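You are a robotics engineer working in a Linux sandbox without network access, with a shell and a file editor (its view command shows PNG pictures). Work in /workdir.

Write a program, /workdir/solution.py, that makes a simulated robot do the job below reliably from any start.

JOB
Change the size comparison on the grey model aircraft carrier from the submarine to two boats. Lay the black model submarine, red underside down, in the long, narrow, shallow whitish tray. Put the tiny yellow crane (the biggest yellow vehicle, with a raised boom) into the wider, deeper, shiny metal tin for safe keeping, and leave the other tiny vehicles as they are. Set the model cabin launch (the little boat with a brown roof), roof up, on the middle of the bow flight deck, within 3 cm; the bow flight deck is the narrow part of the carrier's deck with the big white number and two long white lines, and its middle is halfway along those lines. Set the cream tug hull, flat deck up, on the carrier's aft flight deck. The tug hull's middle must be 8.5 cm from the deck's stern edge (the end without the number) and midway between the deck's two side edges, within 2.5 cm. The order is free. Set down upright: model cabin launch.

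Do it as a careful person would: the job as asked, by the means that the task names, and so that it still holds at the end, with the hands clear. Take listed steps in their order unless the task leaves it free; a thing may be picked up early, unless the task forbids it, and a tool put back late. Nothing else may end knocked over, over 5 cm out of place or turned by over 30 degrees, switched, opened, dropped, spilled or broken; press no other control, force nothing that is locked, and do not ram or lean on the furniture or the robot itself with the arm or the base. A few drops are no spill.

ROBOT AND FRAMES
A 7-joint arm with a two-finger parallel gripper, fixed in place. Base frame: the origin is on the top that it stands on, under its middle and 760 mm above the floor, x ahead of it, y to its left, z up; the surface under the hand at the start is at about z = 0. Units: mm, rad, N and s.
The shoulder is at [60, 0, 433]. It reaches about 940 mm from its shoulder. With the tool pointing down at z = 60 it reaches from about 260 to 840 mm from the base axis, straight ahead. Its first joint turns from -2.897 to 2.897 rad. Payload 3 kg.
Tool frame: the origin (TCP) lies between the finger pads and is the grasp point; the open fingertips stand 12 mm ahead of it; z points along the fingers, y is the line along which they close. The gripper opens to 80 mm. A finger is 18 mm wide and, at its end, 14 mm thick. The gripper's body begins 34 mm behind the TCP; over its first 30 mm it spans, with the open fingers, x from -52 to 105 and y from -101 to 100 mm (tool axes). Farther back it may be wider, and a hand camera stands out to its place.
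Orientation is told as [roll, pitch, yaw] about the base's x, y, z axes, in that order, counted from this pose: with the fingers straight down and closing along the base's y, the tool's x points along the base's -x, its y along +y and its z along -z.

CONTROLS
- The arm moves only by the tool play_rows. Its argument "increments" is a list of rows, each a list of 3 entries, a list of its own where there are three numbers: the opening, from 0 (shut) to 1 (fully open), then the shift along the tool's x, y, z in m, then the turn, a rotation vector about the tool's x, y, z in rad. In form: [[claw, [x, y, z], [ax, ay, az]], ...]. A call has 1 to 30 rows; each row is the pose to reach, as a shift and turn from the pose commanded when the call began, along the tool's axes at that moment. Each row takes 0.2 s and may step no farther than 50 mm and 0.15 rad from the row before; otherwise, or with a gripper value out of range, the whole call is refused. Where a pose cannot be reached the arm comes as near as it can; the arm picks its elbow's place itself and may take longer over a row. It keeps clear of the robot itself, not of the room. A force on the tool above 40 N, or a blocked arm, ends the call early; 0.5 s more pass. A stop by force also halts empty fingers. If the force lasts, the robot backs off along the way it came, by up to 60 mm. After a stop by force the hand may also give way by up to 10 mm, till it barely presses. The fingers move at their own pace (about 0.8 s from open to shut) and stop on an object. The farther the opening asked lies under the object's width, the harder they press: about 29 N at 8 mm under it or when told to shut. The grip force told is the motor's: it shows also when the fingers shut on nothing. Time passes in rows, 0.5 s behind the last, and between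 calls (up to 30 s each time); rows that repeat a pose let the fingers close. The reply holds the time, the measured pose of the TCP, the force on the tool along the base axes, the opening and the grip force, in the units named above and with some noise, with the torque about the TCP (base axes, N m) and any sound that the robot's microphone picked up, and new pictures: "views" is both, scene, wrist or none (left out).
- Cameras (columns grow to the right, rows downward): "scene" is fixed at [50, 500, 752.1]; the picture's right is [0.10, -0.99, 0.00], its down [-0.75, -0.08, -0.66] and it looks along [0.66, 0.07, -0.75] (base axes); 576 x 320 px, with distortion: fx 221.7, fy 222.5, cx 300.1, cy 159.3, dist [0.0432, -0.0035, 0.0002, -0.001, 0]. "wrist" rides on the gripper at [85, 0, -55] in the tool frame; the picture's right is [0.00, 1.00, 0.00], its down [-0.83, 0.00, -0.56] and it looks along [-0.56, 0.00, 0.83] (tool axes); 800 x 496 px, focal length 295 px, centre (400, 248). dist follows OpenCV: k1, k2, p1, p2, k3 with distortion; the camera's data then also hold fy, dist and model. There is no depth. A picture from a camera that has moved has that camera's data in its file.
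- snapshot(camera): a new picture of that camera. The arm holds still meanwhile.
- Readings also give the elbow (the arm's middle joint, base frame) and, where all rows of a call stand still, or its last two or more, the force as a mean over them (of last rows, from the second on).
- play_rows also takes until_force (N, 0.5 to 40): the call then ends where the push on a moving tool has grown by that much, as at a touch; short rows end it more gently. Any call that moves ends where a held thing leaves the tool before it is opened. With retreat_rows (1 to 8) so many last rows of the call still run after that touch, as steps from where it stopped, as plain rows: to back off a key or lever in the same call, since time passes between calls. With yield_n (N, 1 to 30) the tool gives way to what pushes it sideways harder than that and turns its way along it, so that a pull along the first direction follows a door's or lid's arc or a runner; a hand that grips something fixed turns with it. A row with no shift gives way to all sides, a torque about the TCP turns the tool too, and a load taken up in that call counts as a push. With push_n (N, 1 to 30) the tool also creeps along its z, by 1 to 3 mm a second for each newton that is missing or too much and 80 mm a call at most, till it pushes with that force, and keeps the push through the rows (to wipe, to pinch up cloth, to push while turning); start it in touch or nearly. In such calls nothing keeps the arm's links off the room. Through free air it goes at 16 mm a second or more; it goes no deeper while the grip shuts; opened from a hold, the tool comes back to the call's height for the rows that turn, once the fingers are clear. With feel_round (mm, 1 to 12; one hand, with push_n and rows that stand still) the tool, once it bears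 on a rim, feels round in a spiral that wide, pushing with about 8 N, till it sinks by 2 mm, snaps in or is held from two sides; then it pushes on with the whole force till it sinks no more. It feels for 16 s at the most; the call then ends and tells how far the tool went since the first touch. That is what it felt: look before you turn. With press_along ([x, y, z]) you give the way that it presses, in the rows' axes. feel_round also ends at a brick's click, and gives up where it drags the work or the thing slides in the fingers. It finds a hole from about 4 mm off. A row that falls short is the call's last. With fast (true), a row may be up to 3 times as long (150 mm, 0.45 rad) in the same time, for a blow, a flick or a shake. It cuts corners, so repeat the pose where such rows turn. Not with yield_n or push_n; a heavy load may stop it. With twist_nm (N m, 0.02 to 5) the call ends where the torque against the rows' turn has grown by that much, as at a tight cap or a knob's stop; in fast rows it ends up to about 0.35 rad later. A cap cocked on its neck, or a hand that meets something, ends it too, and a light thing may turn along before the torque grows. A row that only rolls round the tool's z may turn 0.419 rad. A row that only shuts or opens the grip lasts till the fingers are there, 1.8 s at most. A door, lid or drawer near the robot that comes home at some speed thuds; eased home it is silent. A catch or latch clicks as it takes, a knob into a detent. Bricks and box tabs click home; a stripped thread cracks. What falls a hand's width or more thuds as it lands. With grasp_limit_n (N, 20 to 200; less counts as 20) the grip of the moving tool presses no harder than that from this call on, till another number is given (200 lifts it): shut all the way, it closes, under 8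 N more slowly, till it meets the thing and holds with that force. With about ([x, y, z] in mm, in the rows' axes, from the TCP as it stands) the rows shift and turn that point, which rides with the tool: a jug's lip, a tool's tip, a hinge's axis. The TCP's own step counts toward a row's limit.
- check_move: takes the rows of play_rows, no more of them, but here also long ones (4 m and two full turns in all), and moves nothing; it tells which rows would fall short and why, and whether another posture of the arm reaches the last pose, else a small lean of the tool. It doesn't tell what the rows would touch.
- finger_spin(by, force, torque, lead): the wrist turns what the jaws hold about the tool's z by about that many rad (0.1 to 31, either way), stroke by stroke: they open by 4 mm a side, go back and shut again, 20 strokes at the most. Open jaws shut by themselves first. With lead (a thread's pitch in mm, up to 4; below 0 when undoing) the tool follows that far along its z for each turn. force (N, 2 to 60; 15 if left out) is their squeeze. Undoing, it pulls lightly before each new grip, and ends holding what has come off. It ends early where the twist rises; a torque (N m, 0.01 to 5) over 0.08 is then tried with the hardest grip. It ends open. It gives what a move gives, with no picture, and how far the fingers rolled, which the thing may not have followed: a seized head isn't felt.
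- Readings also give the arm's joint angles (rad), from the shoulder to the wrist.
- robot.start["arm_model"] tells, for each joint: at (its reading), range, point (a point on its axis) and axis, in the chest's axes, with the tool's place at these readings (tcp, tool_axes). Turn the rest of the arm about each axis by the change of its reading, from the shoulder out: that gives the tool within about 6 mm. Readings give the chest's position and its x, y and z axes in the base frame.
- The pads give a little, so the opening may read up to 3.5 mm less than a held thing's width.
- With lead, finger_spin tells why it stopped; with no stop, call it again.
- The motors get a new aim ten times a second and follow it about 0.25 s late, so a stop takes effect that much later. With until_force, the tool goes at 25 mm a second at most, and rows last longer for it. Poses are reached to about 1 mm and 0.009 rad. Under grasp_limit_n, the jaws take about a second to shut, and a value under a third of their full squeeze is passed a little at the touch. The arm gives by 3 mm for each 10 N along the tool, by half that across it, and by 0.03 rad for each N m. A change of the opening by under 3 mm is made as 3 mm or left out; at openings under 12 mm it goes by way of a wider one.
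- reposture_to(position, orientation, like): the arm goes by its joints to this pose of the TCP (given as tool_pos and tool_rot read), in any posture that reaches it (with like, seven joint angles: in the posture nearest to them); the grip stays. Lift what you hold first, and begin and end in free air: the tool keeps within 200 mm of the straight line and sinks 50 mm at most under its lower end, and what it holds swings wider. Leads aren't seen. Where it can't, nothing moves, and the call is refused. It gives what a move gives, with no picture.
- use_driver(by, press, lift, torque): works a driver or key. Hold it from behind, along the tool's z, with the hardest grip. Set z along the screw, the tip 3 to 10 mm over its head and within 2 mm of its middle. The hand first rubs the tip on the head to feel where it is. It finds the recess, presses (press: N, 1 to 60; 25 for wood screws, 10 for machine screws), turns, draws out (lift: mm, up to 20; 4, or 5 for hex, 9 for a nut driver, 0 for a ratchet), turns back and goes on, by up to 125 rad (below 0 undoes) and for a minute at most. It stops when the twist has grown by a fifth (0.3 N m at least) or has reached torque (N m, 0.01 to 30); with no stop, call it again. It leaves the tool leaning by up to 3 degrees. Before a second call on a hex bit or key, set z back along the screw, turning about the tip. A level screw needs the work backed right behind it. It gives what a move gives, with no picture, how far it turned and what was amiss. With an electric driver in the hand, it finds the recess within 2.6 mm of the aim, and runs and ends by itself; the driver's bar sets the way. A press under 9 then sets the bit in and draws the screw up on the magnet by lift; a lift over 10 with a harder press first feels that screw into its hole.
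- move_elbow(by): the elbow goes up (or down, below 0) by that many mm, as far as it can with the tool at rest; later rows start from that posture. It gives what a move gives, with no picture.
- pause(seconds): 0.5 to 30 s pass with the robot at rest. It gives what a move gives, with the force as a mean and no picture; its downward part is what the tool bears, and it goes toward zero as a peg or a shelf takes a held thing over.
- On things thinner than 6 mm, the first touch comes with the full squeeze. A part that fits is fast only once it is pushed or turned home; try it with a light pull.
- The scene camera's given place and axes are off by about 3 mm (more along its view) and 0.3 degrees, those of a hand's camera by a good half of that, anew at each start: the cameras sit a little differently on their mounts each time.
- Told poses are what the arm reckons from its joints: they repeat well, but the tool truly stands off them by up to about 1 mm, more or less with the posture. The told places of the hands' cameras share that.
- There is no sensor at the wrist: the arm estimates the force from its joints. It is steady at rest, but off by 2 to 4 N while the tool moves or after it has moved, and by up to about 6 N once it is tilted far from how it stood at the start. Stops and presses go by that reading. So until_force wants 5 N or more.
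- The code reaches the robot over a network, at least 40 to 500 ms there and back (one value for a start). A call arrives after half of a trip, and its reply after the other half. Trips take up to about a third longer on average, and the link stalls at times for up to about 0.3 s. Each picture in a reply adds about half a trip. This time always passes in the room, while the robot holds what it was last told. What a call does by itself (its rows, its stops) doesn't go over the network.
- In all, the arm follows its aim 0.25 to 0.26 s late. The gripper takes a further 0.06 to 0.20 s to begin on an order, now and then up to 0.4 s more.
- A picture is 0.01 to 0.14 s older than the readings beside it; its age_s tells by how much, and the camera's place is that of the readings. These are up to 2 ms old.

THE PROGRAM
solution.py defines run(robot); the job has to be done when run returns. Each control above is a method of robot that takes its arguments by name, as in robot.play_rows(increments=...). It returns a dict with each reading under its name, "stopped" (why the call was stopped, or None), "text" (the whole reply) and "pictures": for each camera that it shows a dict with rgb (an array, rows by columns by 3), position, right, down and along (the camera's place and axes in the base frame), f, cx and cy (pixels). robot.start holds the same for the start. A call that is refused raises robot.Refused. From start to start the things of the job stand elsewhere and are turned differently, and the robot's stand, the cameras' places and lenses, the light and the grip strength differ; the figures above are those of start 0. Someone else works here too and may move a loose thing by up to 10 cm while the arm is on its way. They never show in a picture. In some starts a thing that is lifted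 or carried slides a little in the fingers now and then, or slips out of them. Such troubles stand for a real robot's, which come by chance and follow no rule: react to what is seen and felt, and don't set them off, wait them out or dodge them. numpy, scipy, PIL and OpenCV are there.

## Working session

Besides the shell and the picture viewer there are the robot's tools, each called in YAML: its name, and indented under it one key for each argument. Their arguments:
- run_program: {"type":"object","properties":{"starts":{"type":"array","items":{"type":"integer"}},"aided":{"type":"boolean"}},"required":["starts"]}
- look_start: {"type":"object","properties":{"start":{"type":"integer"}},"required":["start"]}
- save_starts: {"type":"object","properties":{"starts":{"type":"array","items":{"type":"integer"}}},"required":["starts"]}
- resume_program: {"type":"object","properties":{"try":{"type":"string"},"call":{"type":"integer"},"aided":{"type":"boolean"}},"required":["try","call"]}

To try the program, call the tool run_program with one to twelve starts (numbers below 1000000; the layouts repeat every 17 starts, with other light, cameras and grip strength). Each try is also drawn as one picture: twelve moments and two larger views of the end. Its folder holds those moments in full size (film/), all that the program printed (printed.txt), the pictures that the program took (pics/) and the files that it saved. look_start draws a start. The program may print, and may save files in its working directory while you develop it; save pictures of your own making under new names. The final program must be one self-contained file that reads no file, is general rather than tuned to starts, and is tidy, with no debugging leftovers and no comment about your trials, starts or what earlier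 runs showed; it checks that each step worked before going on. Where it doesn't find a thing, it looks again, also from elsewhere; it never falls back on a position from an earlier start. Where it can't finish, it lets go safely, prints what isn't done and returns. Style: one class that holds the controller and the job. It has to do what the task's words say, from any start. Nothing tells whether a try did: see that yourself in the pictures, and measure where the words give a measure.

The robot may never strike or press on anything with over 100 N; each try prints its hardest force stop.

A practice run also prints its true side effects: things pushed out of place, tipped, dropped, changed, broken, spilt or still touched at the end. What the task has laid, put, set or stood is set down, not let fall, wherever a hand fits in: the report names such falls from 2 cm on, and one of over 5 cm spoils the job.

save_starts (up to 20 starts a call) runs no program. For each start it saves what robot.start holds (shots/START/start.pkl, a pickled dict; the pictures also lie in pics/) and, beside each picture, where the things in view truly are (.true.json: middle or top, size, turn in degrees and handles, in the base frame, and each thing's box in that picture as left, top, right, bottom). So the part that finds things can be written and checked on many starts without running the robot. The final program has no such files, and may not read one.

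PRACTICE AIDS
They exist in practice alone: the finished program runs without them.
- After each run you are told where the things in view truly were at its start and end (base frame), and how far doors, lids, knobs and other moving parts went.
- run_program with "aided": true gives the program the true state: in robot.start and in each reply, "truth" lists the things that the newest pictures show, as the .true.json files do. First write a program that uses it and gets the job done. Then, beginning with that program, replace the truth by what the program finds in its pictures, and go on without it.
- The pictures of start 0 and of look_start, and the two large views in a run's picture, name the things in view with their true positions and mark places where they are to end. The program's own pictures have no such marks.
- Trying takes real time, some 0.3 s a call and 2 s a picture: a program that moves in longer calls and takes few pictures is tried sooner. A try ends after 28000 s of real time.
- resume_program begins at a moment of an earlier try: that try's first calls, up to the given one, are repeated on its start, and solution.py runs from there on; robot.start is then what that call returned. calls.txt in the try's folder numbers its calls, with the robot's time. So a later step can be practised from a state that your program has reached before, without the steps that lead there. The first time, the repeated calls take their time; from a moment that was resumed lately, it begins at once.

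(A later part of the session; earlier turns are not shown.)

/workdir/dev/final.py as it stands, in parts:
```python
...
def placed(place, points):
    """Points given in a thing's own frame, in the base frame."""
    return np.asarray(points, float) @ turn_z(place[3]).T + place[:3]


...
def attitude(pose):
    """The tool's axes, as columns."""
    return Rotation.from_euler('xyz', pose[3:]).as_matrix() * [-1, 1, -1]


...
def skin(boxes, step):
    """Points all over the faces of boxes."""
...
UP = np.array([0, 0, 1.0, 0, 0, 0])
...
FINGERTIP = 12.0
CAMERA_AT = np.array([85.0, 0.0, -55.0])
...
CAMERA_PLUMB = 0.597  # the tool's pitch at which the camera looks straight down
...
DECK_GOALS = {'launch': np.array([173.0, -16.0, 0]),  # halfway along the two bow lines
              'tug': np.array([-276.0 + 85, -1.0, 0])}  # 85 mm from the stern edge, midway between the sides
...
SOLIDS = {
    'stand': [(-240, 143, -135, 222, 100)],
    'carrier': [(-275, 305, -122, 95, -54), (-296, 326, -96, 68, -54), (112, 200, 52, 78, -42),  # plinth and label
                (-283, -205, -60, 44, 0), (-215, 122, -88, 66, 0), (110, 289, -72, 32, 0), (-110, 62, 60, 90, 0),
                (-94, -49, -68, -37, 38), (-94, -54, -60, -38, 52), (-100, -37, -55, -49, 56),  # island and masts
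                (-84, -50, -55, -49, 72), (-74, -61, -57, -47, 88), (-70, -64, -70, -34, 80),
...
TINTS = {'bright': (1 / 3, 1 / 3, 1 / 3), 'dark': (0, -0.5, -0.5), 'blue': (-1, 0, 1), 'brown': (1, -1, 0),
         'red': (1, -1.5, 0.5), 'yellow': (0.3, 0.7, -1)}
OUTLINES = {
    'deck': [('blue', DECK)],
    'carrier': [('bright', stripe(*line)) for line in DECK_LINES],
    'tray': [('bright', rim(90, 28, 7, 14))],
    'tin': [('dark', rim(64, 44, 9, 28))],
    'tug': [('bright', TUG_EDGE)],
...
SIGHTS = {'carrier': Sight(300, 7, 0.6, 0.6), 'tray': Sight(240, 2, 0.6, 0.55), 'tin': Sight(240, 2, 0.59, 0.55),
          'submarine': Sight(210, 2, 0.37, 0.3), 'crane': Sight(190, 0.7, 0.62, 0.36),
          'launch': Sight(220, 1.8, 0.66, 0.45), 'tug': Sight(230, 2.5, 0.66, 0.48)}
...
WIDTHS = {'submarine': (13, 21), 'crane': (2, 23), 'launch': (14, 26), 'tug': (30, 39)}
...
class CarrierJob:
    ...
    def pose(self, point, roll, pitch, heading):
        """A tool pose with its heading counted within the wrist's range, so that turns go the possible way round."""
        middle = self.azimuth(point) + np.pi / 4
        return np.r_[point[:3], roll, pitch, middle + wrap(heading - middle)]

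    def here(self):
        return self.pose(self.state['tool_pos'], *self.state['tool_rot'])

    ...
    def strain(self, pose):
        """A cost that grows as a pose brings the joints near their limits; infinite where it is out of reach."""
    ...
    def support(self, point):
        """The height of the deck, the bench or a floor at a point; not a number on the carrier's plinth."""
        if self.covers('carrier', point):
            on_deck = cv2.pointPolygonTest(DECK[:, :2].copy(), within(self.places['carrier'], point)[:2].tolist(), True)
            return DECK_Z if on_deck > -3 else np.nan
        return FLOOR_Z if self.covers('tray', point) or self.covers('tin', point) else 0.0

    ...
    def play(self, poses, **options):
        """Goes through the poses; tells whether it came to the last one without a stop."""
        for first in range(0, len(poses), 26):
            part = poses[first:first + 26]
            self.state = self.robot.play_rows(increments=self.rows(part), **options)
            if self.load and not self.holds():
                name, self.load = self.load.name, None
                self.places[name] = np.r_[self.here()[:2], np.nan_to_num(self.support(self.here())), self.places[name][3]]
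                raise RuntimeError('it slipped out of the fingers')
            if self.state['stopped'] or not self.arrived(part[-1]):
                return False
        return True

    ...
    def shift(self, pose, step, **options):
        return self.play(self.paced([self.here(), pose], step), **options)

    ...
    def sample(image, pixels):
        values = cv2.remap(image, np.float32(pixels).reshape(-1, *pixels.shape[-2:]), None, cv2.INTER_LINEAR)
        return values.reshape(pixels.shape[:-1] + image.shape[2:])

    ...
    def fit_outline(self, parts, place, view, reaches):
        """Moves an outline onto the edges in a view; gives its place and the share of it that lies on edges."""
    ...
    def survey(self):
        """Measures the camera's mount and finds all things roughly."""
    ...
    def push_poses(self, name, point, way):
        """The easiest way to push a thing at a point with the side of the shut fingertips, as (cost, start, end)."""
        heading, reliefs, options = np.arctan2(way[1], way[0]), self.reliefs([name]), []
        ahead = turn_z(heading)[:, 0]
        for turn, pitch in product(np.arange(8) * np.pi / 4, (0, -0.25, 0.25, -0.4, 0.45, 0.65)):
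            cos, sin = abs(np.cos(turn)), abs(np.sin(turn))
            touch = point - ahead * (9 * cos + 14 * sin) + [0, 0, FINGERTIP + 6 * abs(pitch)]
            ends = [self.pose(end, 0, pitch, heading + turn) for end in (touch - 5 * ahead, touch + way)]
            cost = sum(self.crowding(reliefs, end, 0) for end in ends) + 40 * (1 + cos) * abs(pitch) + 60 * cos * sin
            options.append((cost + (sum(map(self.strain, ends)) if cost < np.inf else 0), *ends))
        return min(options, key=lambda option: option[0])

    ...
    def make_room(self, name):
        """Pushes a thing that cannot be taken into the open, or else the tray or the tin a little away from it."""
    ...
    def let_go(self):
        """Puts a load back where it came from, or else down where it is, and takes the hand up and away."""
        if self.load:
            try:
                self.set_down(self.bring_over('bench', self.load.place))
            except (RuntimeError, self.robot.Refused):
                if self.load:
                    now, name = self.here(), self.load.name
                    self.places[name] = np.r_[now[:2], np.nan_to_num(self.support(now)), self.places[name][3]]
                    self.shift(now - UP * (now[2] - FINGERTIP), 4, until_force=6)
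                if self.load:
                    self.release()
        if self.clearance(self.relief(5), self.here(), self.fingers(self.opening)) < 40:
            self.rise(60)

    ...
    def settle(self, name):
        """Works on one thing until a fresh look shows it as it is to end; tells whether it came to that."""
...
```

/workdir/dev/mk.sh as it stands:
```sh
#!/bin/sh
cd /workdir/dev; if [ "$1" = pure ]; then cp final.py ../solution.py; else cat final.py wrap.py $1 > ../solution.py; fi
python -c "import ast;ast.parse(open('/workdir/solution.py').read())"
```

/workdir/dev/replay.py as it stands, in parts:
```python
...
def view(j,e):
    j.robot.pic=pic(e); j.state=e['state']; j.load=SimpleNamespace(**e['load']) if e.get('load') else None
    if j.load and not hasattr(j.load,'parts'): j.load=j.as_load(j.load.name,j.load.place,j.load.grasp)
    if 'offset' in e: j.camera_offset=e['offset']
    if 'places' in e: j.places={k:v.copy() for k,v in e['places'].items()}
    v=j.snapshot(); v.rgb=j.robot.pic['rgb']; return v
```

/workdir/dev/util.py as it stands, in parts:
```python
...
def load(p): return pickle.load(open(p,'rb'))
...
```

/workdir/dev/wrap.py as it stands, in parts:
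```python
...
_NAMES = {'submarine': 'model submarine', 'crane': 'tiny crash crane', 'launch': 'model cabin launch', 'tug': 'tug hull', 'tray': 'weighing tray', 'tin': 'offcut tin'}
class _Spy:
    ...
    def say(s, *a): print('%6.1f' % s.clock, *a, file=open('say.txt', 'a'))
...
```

```bash
cd /workdir/dev; sed -i 's/(0, -0.25, 0.25, -0.4, 0.45, 0.65))/(0, -0.25, 0.25, -0.4, 0.45))/' final.py; cat > x_shove.py <<'E'

class _X(_Dev):
    def locate(s, name):
        super().locate(name)
        if name in ('tug', 'launch'): t = s.robot.truth[_NAMES[name]]; s.robot.say('   TRUTH now', name, t['centre'], t['yaw'], t.get('tilt'))
    def push(s, name, point, way):
        s.robot.say('PUSH', name, way.round(), s.push_poses(name, point, way)[1].round(2)); super().push(name, point, way)
    def run(s):
        s.survey(); s.robot.say('   TRUTH DROP none'); s.pushed = {'tray', 'tin'}
        for name in ('launch', 'tug'):
            s.locate(name)
            try: s.make_room(name)
            except (RuntimeError, LookupError) as e: s.robot.say(repr(e)); s.let_go()
            s.locate(name)
        s.robot.say('   TRUTH RESULT', s.settle('launch'))
def run(robot):
    np.set_printoptions(suppress=True, linewidth=200)
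    spy = _Spy(robot); spy.job = _X(spy); spy.job.run()
E
./mk.sh x_shove.py
```

```text
(no output)
```

run_program:
  starts: [94,95,96]
  aided: true

```text
start 94: the program ran to its end; ended at 189 s after 81 calls; force stops 0; side effects: none; picture: runs/025_start94/film.png
truly, at the start (base frame, mm): model submarine middle [619.0, 265.0, 99.0], turned -87.0 degrees; weighing tray top [265.0, 287.0, 1.0], turned -90.0 degrees; tiny crash crane middle [623.0, 438.0, 92.0], turned -90.0 degrees; offcut tin middle [376.0, 374.0, 14.0], turned -63.0 degrees; model cabin launch middle [456.0, 505.0, 16.0], turned -90.0 degrees; bow flight deck top [652.0, 630.0, 82.0], turned -90.0 degrees; tug hull middle [384.0, 697.0, 10.0], turned -85.0 degrees; aft flight deck top [638.0, 265.0, 82.0], turned -90.0 degrees; long light runner with a short branch middle [508.0, 230.0, 5.0], turned -90.0 degrees; long light runner with a long branch middle [497.0, 236.0, 5.0], turned -90.0 degrees; thick dark runner with an end pin middle [531.0, 238.0, 5.0], turned -90.0 degrees; dark T-shaped runner middle [521.0, 255.0, 5.0], turned -90.0 degrees; very thin light sprue rod middle [514.0, 243.0, 4.0], turned -90.0 degrees; short light pinned offcut middle [500.0, 250.0, 4.0], turned -90.0 degrees; thin dark sprue rod middle [492.0, 235.0, 4.0], turned -90.0 degrees; stubby thick light offcut middle [490.0, 212.0, 5.0], turned -90.0 degrees
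truly, at the end (base frame, mm): model submarine middle [619.0, 265.0, 99.0], turned -87.0 degrees; weighing tray top [265.0, 287.0, 1.0], turned -90.0 degrees; tiny crash crane middle [623.0, 438.0, 92.0], turned -90.0 degrees; offcut tin middle [376.0, 374.0, 14.0], turned -63.0 degrees; model cabin launch middle [654.0, 631.0, 98.0], turned 50.0 degrees; bow flight deck top [652.0, 630.0, 82.0], turned -90.0 degrees; tug hull middle [345.0, 694.0, 10.0], turned -86.0 degrees; sprue stub middle [628.0, 531.0, 88.0], turned -90.0 degrees; tiny fire truck middle [626.0, 522.0, 89.0], turned -90.0 degrees; sprue stub middle [621.0, 502.0, 84.0], turned -90.0 degrees; tiny tow tractor middle [623.0, 494.0, 87.0], turned -90.0 degrees; tiny tow tractor middle [639.0, 488.0, 87.0], turned -90.0 degrees; history plaque middle [576.0, 611.0, 26.0], turned -90.0 degrees; tiny mid-size delta jet middle [546.0, 559.0, 26.0], turned -91.0 degrees; tiny swept-wing attack jet middle [545.0, 528.0, 26.0], turned -92.0 degrees; model aircraft carrier middle [636.0, 454.0, 96.0], turned -90.0 degrees
truly, parts that move: dial turns from 0 (shut) to 355 (open) degrees: 0 at the start, 0 to 0 on the way, 0 at the end; booklet cover turns from 0 (shut) to 180 (open) degrees: -0 at the start, -0 to -0 on the way, -0 at the end; kitchen scale tare button slides from 0 (shut) to 2 (open) mm: -0 at the start, -0 to -0 on the way, -0 at the end
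launch: it does not show where it was

start 95: the program ran to its end; ended at 126 s after 50 calls; force stops 0; side effects: none; picture: runs/025_start95/film.png
truly, at the start (base frame, mm): model submarine middle [619.0, 265.0, 99.0], turned -87.0 degrees; weighing tray top [317.0, 205.0, 1.0], turned 83.0 degrees; tiny crash crane middle [623.0, 438.0, 92.0], turned -90.0 degrees; offcut tin middle [253.0, 411.0, 14.0], turned 100.0 degrees; model cabin launch middle [216.0, 546.0, 16.0], turned -90.0 degrees; bow flight deck top [652.0, 630.0, 82.0], turned -90.0 degrees; tug hull middle [331.0, 642.0, 10.0], turned -85.0 degrees; aft flight deck top [638.0, 265.0, 82.0], turned -90.0 degrees; booklet cover middle [464.0, 180.0, 3.0], turned to -0.0 degrees (shut 0.0, open 180.0); instruction booklet middle [464.0, 180.0, 1.0], turned -91.0 degrees; plain light sprue rod middle [529.0, 190.0, 4.0], turned -90.0 degrees; light runner with three pins middle [518.0, 205.0, 5.0], turned -90.0 degrees; stubby thick light offcut middle [490.0, 212.0, 5.0], turned -90.0 degrees; thin dark sprue rod middle [497.0, 214.0, 4.0], turned -87.0 degrees; long light runner with a short branch middle [508.0, 230.0, 5.0], turned -90.0 degrees; thin dark sprue rod middle [492.0, 235.0, 4.0], turned -90.0 degrees
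truly, at the end (base frame, mm): weighing tray top [317.0, 205.0, 1.0], turned 83.0 degrees; tiny crash crane middle [623.0, 438.0, 92.0], turned -90.0 degrees; offcut tin middle [253.0, 411.0, 14.0], turned 100.0 degrees; model cabin launch middle [655.0, 629.0, 98.0], turned 49.0 degrees; bow flight deck top [652.0, 630.0, 82.0], turned -90.0 degrees; tug hull middle [329.0, 662.0, 10.0], turned -85.0 degrees; sprue stub middle [628.0, 531.0, 88.0], turned -90.0 degrees; tiny fire truck middle [626.0, 522.0, 89.0], turned -90.0 degrees; sprue stub middle [621.0, 502.0, 84.0], turned -90.0 degrees; tiny tow tractor middle [623.0, 494.0, 87.0], turned -90.0 degrees; tiny tow tractor middle [639.0, 488.0, 87.0], turned -90.0 degrees; history plaque middle [576.0, 611.0, 26.0], turned -90.0 degrees; tiny mid-size delta jet middle [546.0, 559.0, 26.0], turned -90.0 degrees; tiny swept-wing attack jet middle [545.0, 528.0, 26.0], turned -91.0 degrees; model aircraft carrier middle [636.0, 454.0, 96.0], turned -90.0 degrees; aircraft sprue middle [524.0, 506.0, 18.0], turned -90.0 degrees
truly, parts that move: booklet cover turns from 0 (shut) to 180 (open) degrees: -0 at the start, -0 to -0 on the way, -0 at the end; dial turns from 0 (shut) to 355 (open) degrees: 0 at the start, 0 to 0 on the way, 0 at the end; kitchen scale tare button slides from 0 (shut) to 2 (open) mm: -0 at the start, -0 to -0 on the way, -0 at the end

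start 96: the program ran to its end; ended at 125 s after 50 calls; force stops 0; side effects: none; picture: runs/025_start96/film.png
truly, at the start (base frame, mm): model submarine middle [619.0, 215.0, 99.0], turned -87.0 degrees; weighing tray top [326.0, 235.0, 1.0], turned 90.0 degrees; tiny crash crane middle [623.0, 388.0, 92.0], turned -90.0 degrees; offcut tin middle [389.0, 461.0, 14.0], turned -12.0 degrees; model cabin launch middle [429.0, 291.0, 16.0], turned -90.0 degrees; bow flight deck top [652.0, 580.0, 82.0], turned -90.0 degrees; tug hull middle [427.0, 704.0, 10.0], turned -85.0 degrees; aft flight deck top [638.0, 215.0, 82.0], turned -90.0 degrees; tiny jet middle [190.0, 222.0, 4.0], turned -90.0 degrees; weighing tray middle [326.0, 235.0, 7.0], turned 90.0 degrees; spare runner middle [190.0, 220.0, 2.0], turned -90.0 degrees; frigate hull middle [180.0, 640.0, 9.0], turned -93.0 degrees; destroyer hull middle [250.0, 650.0, 9.0], turned -78.0 degrees; tiny narrow delta jet middle [497.0, 436.0, 9.0], turned -90.0 degrees; tiny folded-wing radar plane middle [505.0, 403.0, 12.0], turned -90.0 degrees; tiny short-winged fighter middle [498.0, 474.0, 8.0], turned -90.0 degrees
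truly, at the end (base frame, mm): weighing tray top [326.0, 235.0, 1.0], turned 90.0 degrees; tiny crash crane middle [623.0, 388.0, 92.0], turned -90.0 degrees; offcut tin middle [389.0, 461.0, 14.0], turned -12.0 degrees; model cabin launch middle [655.0, 581.0, 98.0], turned 50.0 degrees; bow flight deck top [652.0, 580.0, 82.0], turned -90.0 degrees; tug hull middle [425.0, 724.0, 10.0], turned -85.0 degrees; sprue stub middle [628.0, 481.0, 88.0], turned -90.0 degrees; tiny fire truck middle [626.0, 472.0, 89.0], turned -90.0 degrees; sprue stub middle [621.0, 452.0, 84.0], turned -90.0 degrees; tiny tow tractor middle [623.0, 444.0, 87.0], turned -90.0 degrees; history plaque middle [576.0, 561.0, 26.0], turned -90.0 degrees; tiny mid-size delta jet middle [545.0, 509.0, 26.0], turned -90.0 degrees; tiny swept-wing attack jet middle [545.0, 478.0, 26.0], turned -91.0 degrees; model aircraft carrier middle [636.0, 404.0, 96.0], turned -90.0 degrees; aircraft sprue middle [524.0, 456.0, 18.0], turned -90.0 degrees; long dark runner middle [532.0, 484.0, 5.0], turned -90.0 degrees
truly, parts that move: dial turns from 0 (shut) to 355 (open) degrees: 0 at the start, 0 to 0 on the way, 0 at the end; kitchen scale tare button slides from 0 (shut) to 2 (open) mm: -0 at the start, -0 to -0 on the way, -0 at the end
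```

```bash
cd /workdir/dev; grep -h "PUSH\|TRUTH now\|RESULT\|Error\|STOP" ../runs/025_*/say.txt | cut -c1-130
```

```text
  38.0    TRUTH now launch [456.0, 505.0, 16.0] -90.0 0
  38.0 PUSH launch [-20.   0.   0.] [480.67 508.78  15.     0.     0.    -0.01]
  48.1    STOP stopped in row 14: the force on the tool changed by as much as was ask [480.9, 509.1, 18.7] [0.2, 1.0, 1.7] 0.0 Non
  49.4    STOP stopped in row 2: the force on the tool changed by as much as was aske [481.0, 508.8, 18.6] [0.4, 1.2, 1.7] 0.0 Non
  49.4 RuntimeError('something is in the way of the hand')
  49.4 LET_GO RuntimeError('something is in the way of the hand') None
  53.5    TRUTH now launch [456.0, 505.0, 16.0] -90.0 0
  63.1    TRUTH now tug [384.0, 697.0, 10.0] -85.0 0
  63.1 PUSH tug [-40.  -3.   0.] [421.31 700.66  16.5    0.    -0.25   1.65]
  90.6    TRUTH now tug [345.0, 694.0, 10.0] -86.0 0
  94.1    TRUTH now launch [456.0, 505.0, 16.0] -90.0 0
 127.3    TRUTH now launch [376.0, 542.0, 16.0] -90.0 0
 144.7 LET_GO RuntimeError('it does not show where it was') None
 148.9    TRUTH now launch [436.0, 536.0, 16.0] -89.0 0
 189.2    TRUTH now launch [654.0, 631.0, 98.0] 50.0 0
 189.2    TRUTH RESULT True
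  39.6    TRUTH now launch [216.0, 546.0, 16.0] -90.0 0
  39.6 PUSH launch [ 0. 20.  0.] [217.54 504.25  15.     0.     0.     1.57]
  58.1    TRUTH now launch [216.0, 565.0, 16.0] -90.0 0
  62.2    TRUTH now tug [331.0, 642.0, 10.0] -85.0 0
  62.2 PUSH tug [-2. 20.  0.] [337.97 577.89  15.     0.     0.     1.66]
  81.8    TRUTH now tug [329.0, 662.0, 10.0] -85.0 0
  84.3    TRUTH now launch [216.0, 565.0, 16.0] -90.0 0
 125.3    TRUTH now launch [655.0, 629.0, 98.0] 49.0 0
 125.3    TRUTH RESULT True
  39.8    TRUTH now launch [429.0, 291.0, 16.0] -90.0 0
  39.8 PUSH launch [ 0. 20.  0.] [429.1  249.87  15.     0.     0.     1.56]
  57.1    TRUTH now launch [429.0, 310.0, 16.0] -91.0 0
  62.5    TRUTH now tug [427.0, 704.0, 10.0] -85.0 0
  62.5 PUSH tug [-2. 20.  0.] [433.86 635.73  15.     0.     0.     3.23]
  82.2    TRUTH now tug [425.0, 724.0, 10.0] -85.0 0
  86.3    TRUTH now launch [429.0, 310.0, 16.0] -91.0 0
 124.9    TRUTH now launch [655.0, 581.0, 98.0] 50.0 0
 124.9    TRUTH RESULT True
```

```bash
cd /workdir/dev; cp final.py final_v4.py; awk 'length>120{print FILENAME":"NR": "length}' final.py | wc -l; awk 'length>120{print NR":"$0}' final.py; python -m pyflakes final.py 2>&1 | head; python -m pycodestyle --max-line-length=120 final.py 2>&1 | head -3
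```

```text
19
59:    return np.array([[sx * (half_length - radius + radius * np.cos(a)), sy * (half_width - radius + radius * np.sin(a)), z]
275:            cv2.fillConvexPoly(relief, np.int32(np.round((corners[:, :2] + 1100) * 8)), float(max(top, ground)), shift=4)
357:        along = np.r_[0, np.cumsum(np.maximum(norm(legs[:, :3], axis=1) / step, norm(legs[:, 3:], axis=1) / 0.105) + 1e-9)]
387:                self.places[name] = np.r_[self.here()[:2], np.nan_to_num(self.support(self.here())), self.places[name][3]]
394:        return WIDTHS[self.load.name][0] / 2 < self.state['gripper_width'] and 'left the tool' not in str(self.state['stopped'])
439:        """A new view from the wrist camera: log colours, the camera's place, and the pixels that the hand leaves free."""
497:            step = np.linalg.solve(slope.T @ (slope * weight[:, None]) + 0.02 * np.eye(len(step)), slope.T @ (weight * gaps))
538:            found.append(np.c_[points, runs[side, ::-1] * [1, -1] / lengths[side, None], np.tile(TINTS[tint], (count, 1))])
562:            return np.vstack([body, planes]), np.repeat([0.6 / len(body), 0.4j / len(planes)], [len(body), len(planes)]), 0
563:        above = SimpleNamespace(eye=np.array([0, 0, 1e5]), axes=np.diag([1, 1, -1]), f=1e5 / SIGHTS[name].grain, middle=0)
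612:        mask = cv2.morphologyEx(np.uint8((yellow > 0.4) & (brown < 0.3 * yellow) & (free > 0)), cv2.MORPH_OPEN, np.ones((5, 5)))
618:        """A function of place and roll: the area in mm2 where the thing's colours match the view, net, and its share."""
698:                gaps.append(np.percentile(view.log[::3, ::3, 2], 99) - np.percentile(self.sample(view.log, pixels)[:, 2], 85))
725:                start = self.fit_outline(OUTLINES['deck'], guess, view, (10, 6, 3, 2))[0] if name == 'carrier' else guess
736:        return self.pose(point[:3] - attitude([0, 0, 0, 0, pitch, heading]) @ (CAMERA_AT + distance * ray), 0, pitch, heading)
755:                cost = self.strain(pose) + 40 * (CAMERA_PLUMB - pitch) + 4 * swing + 60 * (from_elsewhere and swing < 0.7)
772:        return [place for i, place in enumerate(found) if all(norm(place[:2] - better[:2]) > 40 for better in found[:i])]
859:        parts = [(placed(place, skin([solid[:4] + (0, solid[4])], 6)) - grasp[:3]) @ attitude(grasp) for solid in SOLIDS[name]]
890:        goals = [(np.r_[placed(base, DECK_GOALS[name] - [back, 0, 0]), base[3] + flip + turn], 1.2 * back + 9 * abs(turn))
python3.13: No module named pyflakes
python3.13: No module named pycodestyle
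```

```bash
cd /workdir/dev; python - <<'E'
s=open('final.py').read()
def rep(old,new):
    global s
    assert s.count(old)==1,(s.count(old),old); s=s.replace(old,new)
rep("""    return np.array([[sx * (half_length - radius + radius * np.cos(a)), sy * (half_width - radius + radius * np.sin(a)), z]
                     for sx in (1, -1) for sy in (1, -1) for a in np.radians([0, 30, 60, 90])])
""","""    corner = np.array([[half_length - radius * (1 - np.cos(a)), half_width - radius * (1 - np.sin(a)), z]
                       for a in np.radians([0, 30, 60, 90])])
    return np.vstack([corner * [sx, sy, 1] for sx in (1, -1) for sy in (1, -1)])
""")
rep("""            cv2.fillConvexPoly(relief, np.int32(np.round((corners[:, :2] + 1100) * 8)), float(max(top, ground)), shift=4)
""","""            cells = np.int32(np.round((corners[:, :2] + 1100) * 8))
            cv2.fillConvexPoly(relief, cells, float(max(top, ground)), shift=4)
""")
rep("""        along = np.r_[0, np.cumsum(np.maximum(norm(legs[:, :3], axis=1) / step, norm(legs[:, 3:], axis=1) / 0.105) + 1e-9)]
""","""        lengths = np.maximum(norm(legs[:, :3], axis=1) / step, norm(legs[:, 3:], axis=1) / 0.105)
        along = np.r_[0, np.cumsum(lengths + 1e-9)]
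""")
rep("""                name, self.load = self.load.name, None
                self.places[name] = np.r_[self.here()[:2], np.nan_to_num(self.support(self.here())), self.places[name][3]]
                raise""","""                self.expect_below(self.load.name)
                self.load = None
                raise""")
rep("""        return WIDTHS[self.load.name][0] / 2 < self.state['gripper_width'] and 'left the tool' not in str(self.state['stopped'])
""","""        lost = 'left the tool' in str(self.state['stopped'])
        return not lost and self.state['gripper_width'] > WIDTHS[self.load.name][0] / 2

    def expect_below(self, name):
        \"\"\"Takes the spot under the hand as the first place to look for a thing.\"\"\"
        now = self.here()
        self.places[name] = np.r_[now[:2], np.nan_to_num(self.support(now)), self.places[name][3]]
""")
rep("""                    now, name = self.here(), self.load.name
                    self.places[name] = np.r_[now[:2], np.nan_to_num(self.support(now)), self.places[name][3]]
                    self.shift(now - UP * (now[2] - FINGERTIP), 4, until_force=6)
""","""                    self.expect_below(self.load.name)
                    self.shift(self.here() - UP * (self.here()[2] - FINGERTIP), 4, until_force=6)
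""")
rep('''"""A new view from the wrist camera: log colours, the camera's place, and the pixels that the hand leaves free."""''','''"""A new view from the wrist camera: log colours, the camera's place and the pixels free of the hand."""''')
rep("""            step = np.linalg.solve(slope.T @ (slope * weight[:, None]) + 0.02 * np.eye(len(step)), slope.T @ (weight * gaps))
""","""            weighted = slope.T * weight
            step = np.linalg.solve(weighted @ slope + 0.02 * np.eye(len(step)), weighted @ gaps)
""")
rep("""            found.append(np.c_[points, runs[side, ::-1] * [1, -1] / lengths[side, None], np.tile(TINTS[tint], (count, 1))])
""","""            normals = runs[side, ::-1] * [1, -1] / lengths[side, None]
            found.append(np.c_[points, normals, np.tile(TINTS[tint], (count, 1))])
""")
rep("""            return np.vstack([body, planes]), np.repeat([0.6 / len(body), 0.4j / len(planes)], [len(body), len(planes)]), 0
        above = SimpleNamespace(eye=np.array([0, 0, 1e5]), axes=np.diag([1, 1, -1]), f=1e5 / SIGHTS[name].grain, middle=0)
""","""            wanted = np.repeat([0.6 / len(body), 0.4j / len(planes)], [len(body), len(planes)])
            return np.vstack([body, planes]), wanted, 0
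        above = SimpleNamespace(eye=[0, 0, 1e5], axes=np.diag([1, 1, -1]), f=1e5 / SIGHTS[name].grain, middle=0)
""")
rep("""        mask = cv2.morphologyEx(np.uint8((yellow > 0.4) & (brown < 0.3 * yellow) & (free > 0)), cv2.MORPH_OPEN, np.ones((5, 5)))
        _, _, stats, middles = cv2.connectedComponentsWithStats(mask)
""","""        mask = np.uint8((yellow > 0.4) & (brown < 0.3 * yellow) & (free > 0))
        _, _, stats, middles = cv2.connectedComponentsWithStats(cv2.morphologyEx(mask, cv2.MORPH_OPEN, np.ones((5, 5))))
""")
rep('''"""A function of place and roll: the area in mm2 where the thing's colours match the view, net, and its share."""''','''"""A function of place and roll: the net area in mm2 where the thing's colours match the view, and its share."""''')
rep("""                gaps.append(np.percentile(view.log[::3, ::3, 2], 99) - np.percentile(self.sample(view.log, pixels)[:, 2], 85))
""","""                whitest = np.percentile(view.log[::3, ::3, 2], 99)
                gaps.append(whitest - np.percentile(self.sample(view.log, pixels)[:, 2], 85))
""")
rep("""                start = self.fit_outline(OUTLINES['deck'], guess, view, (10, 6, 3, 2))[0] if name == 'carrier' else guess
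""","""                start = guess
                if name == 'carrier':
                    start, _ = self.fit_outline(OUTLINES['deck'], guess, view, (10, 6, 3, 2))
""")
rep("""        return self.pose(point[:3] - attitude([0, 0, 0, 0, pitch, heading]) @ (CAMERA_AT + distance * ray), 0, pitch, heading)
""","""        ahead = attitude([0, 0, 0, 0, pitch, heading]) @ (CAMERA_AT + distance * ray)
        return self.pose(point[:3] - ahead, 0, pitch, heading)
""")
rep("""                cost = self.strain(pose) + 40 * (CAMERA_PLUMB - pitch) + 4 * swing + 60 * (from_elsewhere and swing < 0.7)
                options.append((cost + 30 * (name == 'carrier') * abs(np.cos(pose[5] - point[3])), pose))
""","""                cost = self.strain(pose) + 40 * (CAMERA_PLUMB - pitch) + 4 * swing
                cost += 60 * (from_elsewhere and swing < 0.7)
                cost += 30 * (name == 'carrier') * abs(np.cos(pose[5] - point[3]))
                options.append((cost, pose))
""")
rep("""        return [place for i, place in enumerate(found) if all(norm(place[:2] - better[:2]) > 40 for better in found[:i])]
""","""        return [place for i, place in enumerate(found) if all(norm((place - better)[:2]) > 40 for better in found[:i])]
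""")
rep("""        parts = [(placed(place, skin([solid[:4] + (0, solid[4])], 6)) - grasp[:3]) @ attitude(grasp) for solid in SOLIDS[name]]
""","""        parts = [(placed(place, skin([solid[:4] + (0, solid[4])], 6)) - grasp[:3]) @ attitude(grasp)
                 for solid in SOLIDS[name]]
""")
rep("""        goals = [(np.r_[placed(base, DECK_GOALS[name] - [back, 0, 0]), base[3] + flip + turn], 1.2 * back + 9 * abs(turn))
                 for flip in (0, np.pi) for turn in turns for back in ((0, 6) if name == 'launch' else (0,))]
""","""        goals = [(np.r_[placed(base, DECK_GOALS[name] - [aft, 0, 0]), base[3] + flip + turn], 1.2 * aft + 9 * abs(turn))
                 for flip in (0, np.pi) for turn in turns for aft in ((0, 6) if name == 'launch' else (0,))]
""")
open('final.py','w').write(s)
E
awk 'length>120{print NR":"$0}' final.py; ./mk.sh; wc -l final.py
```

```text
1233 final.py
```

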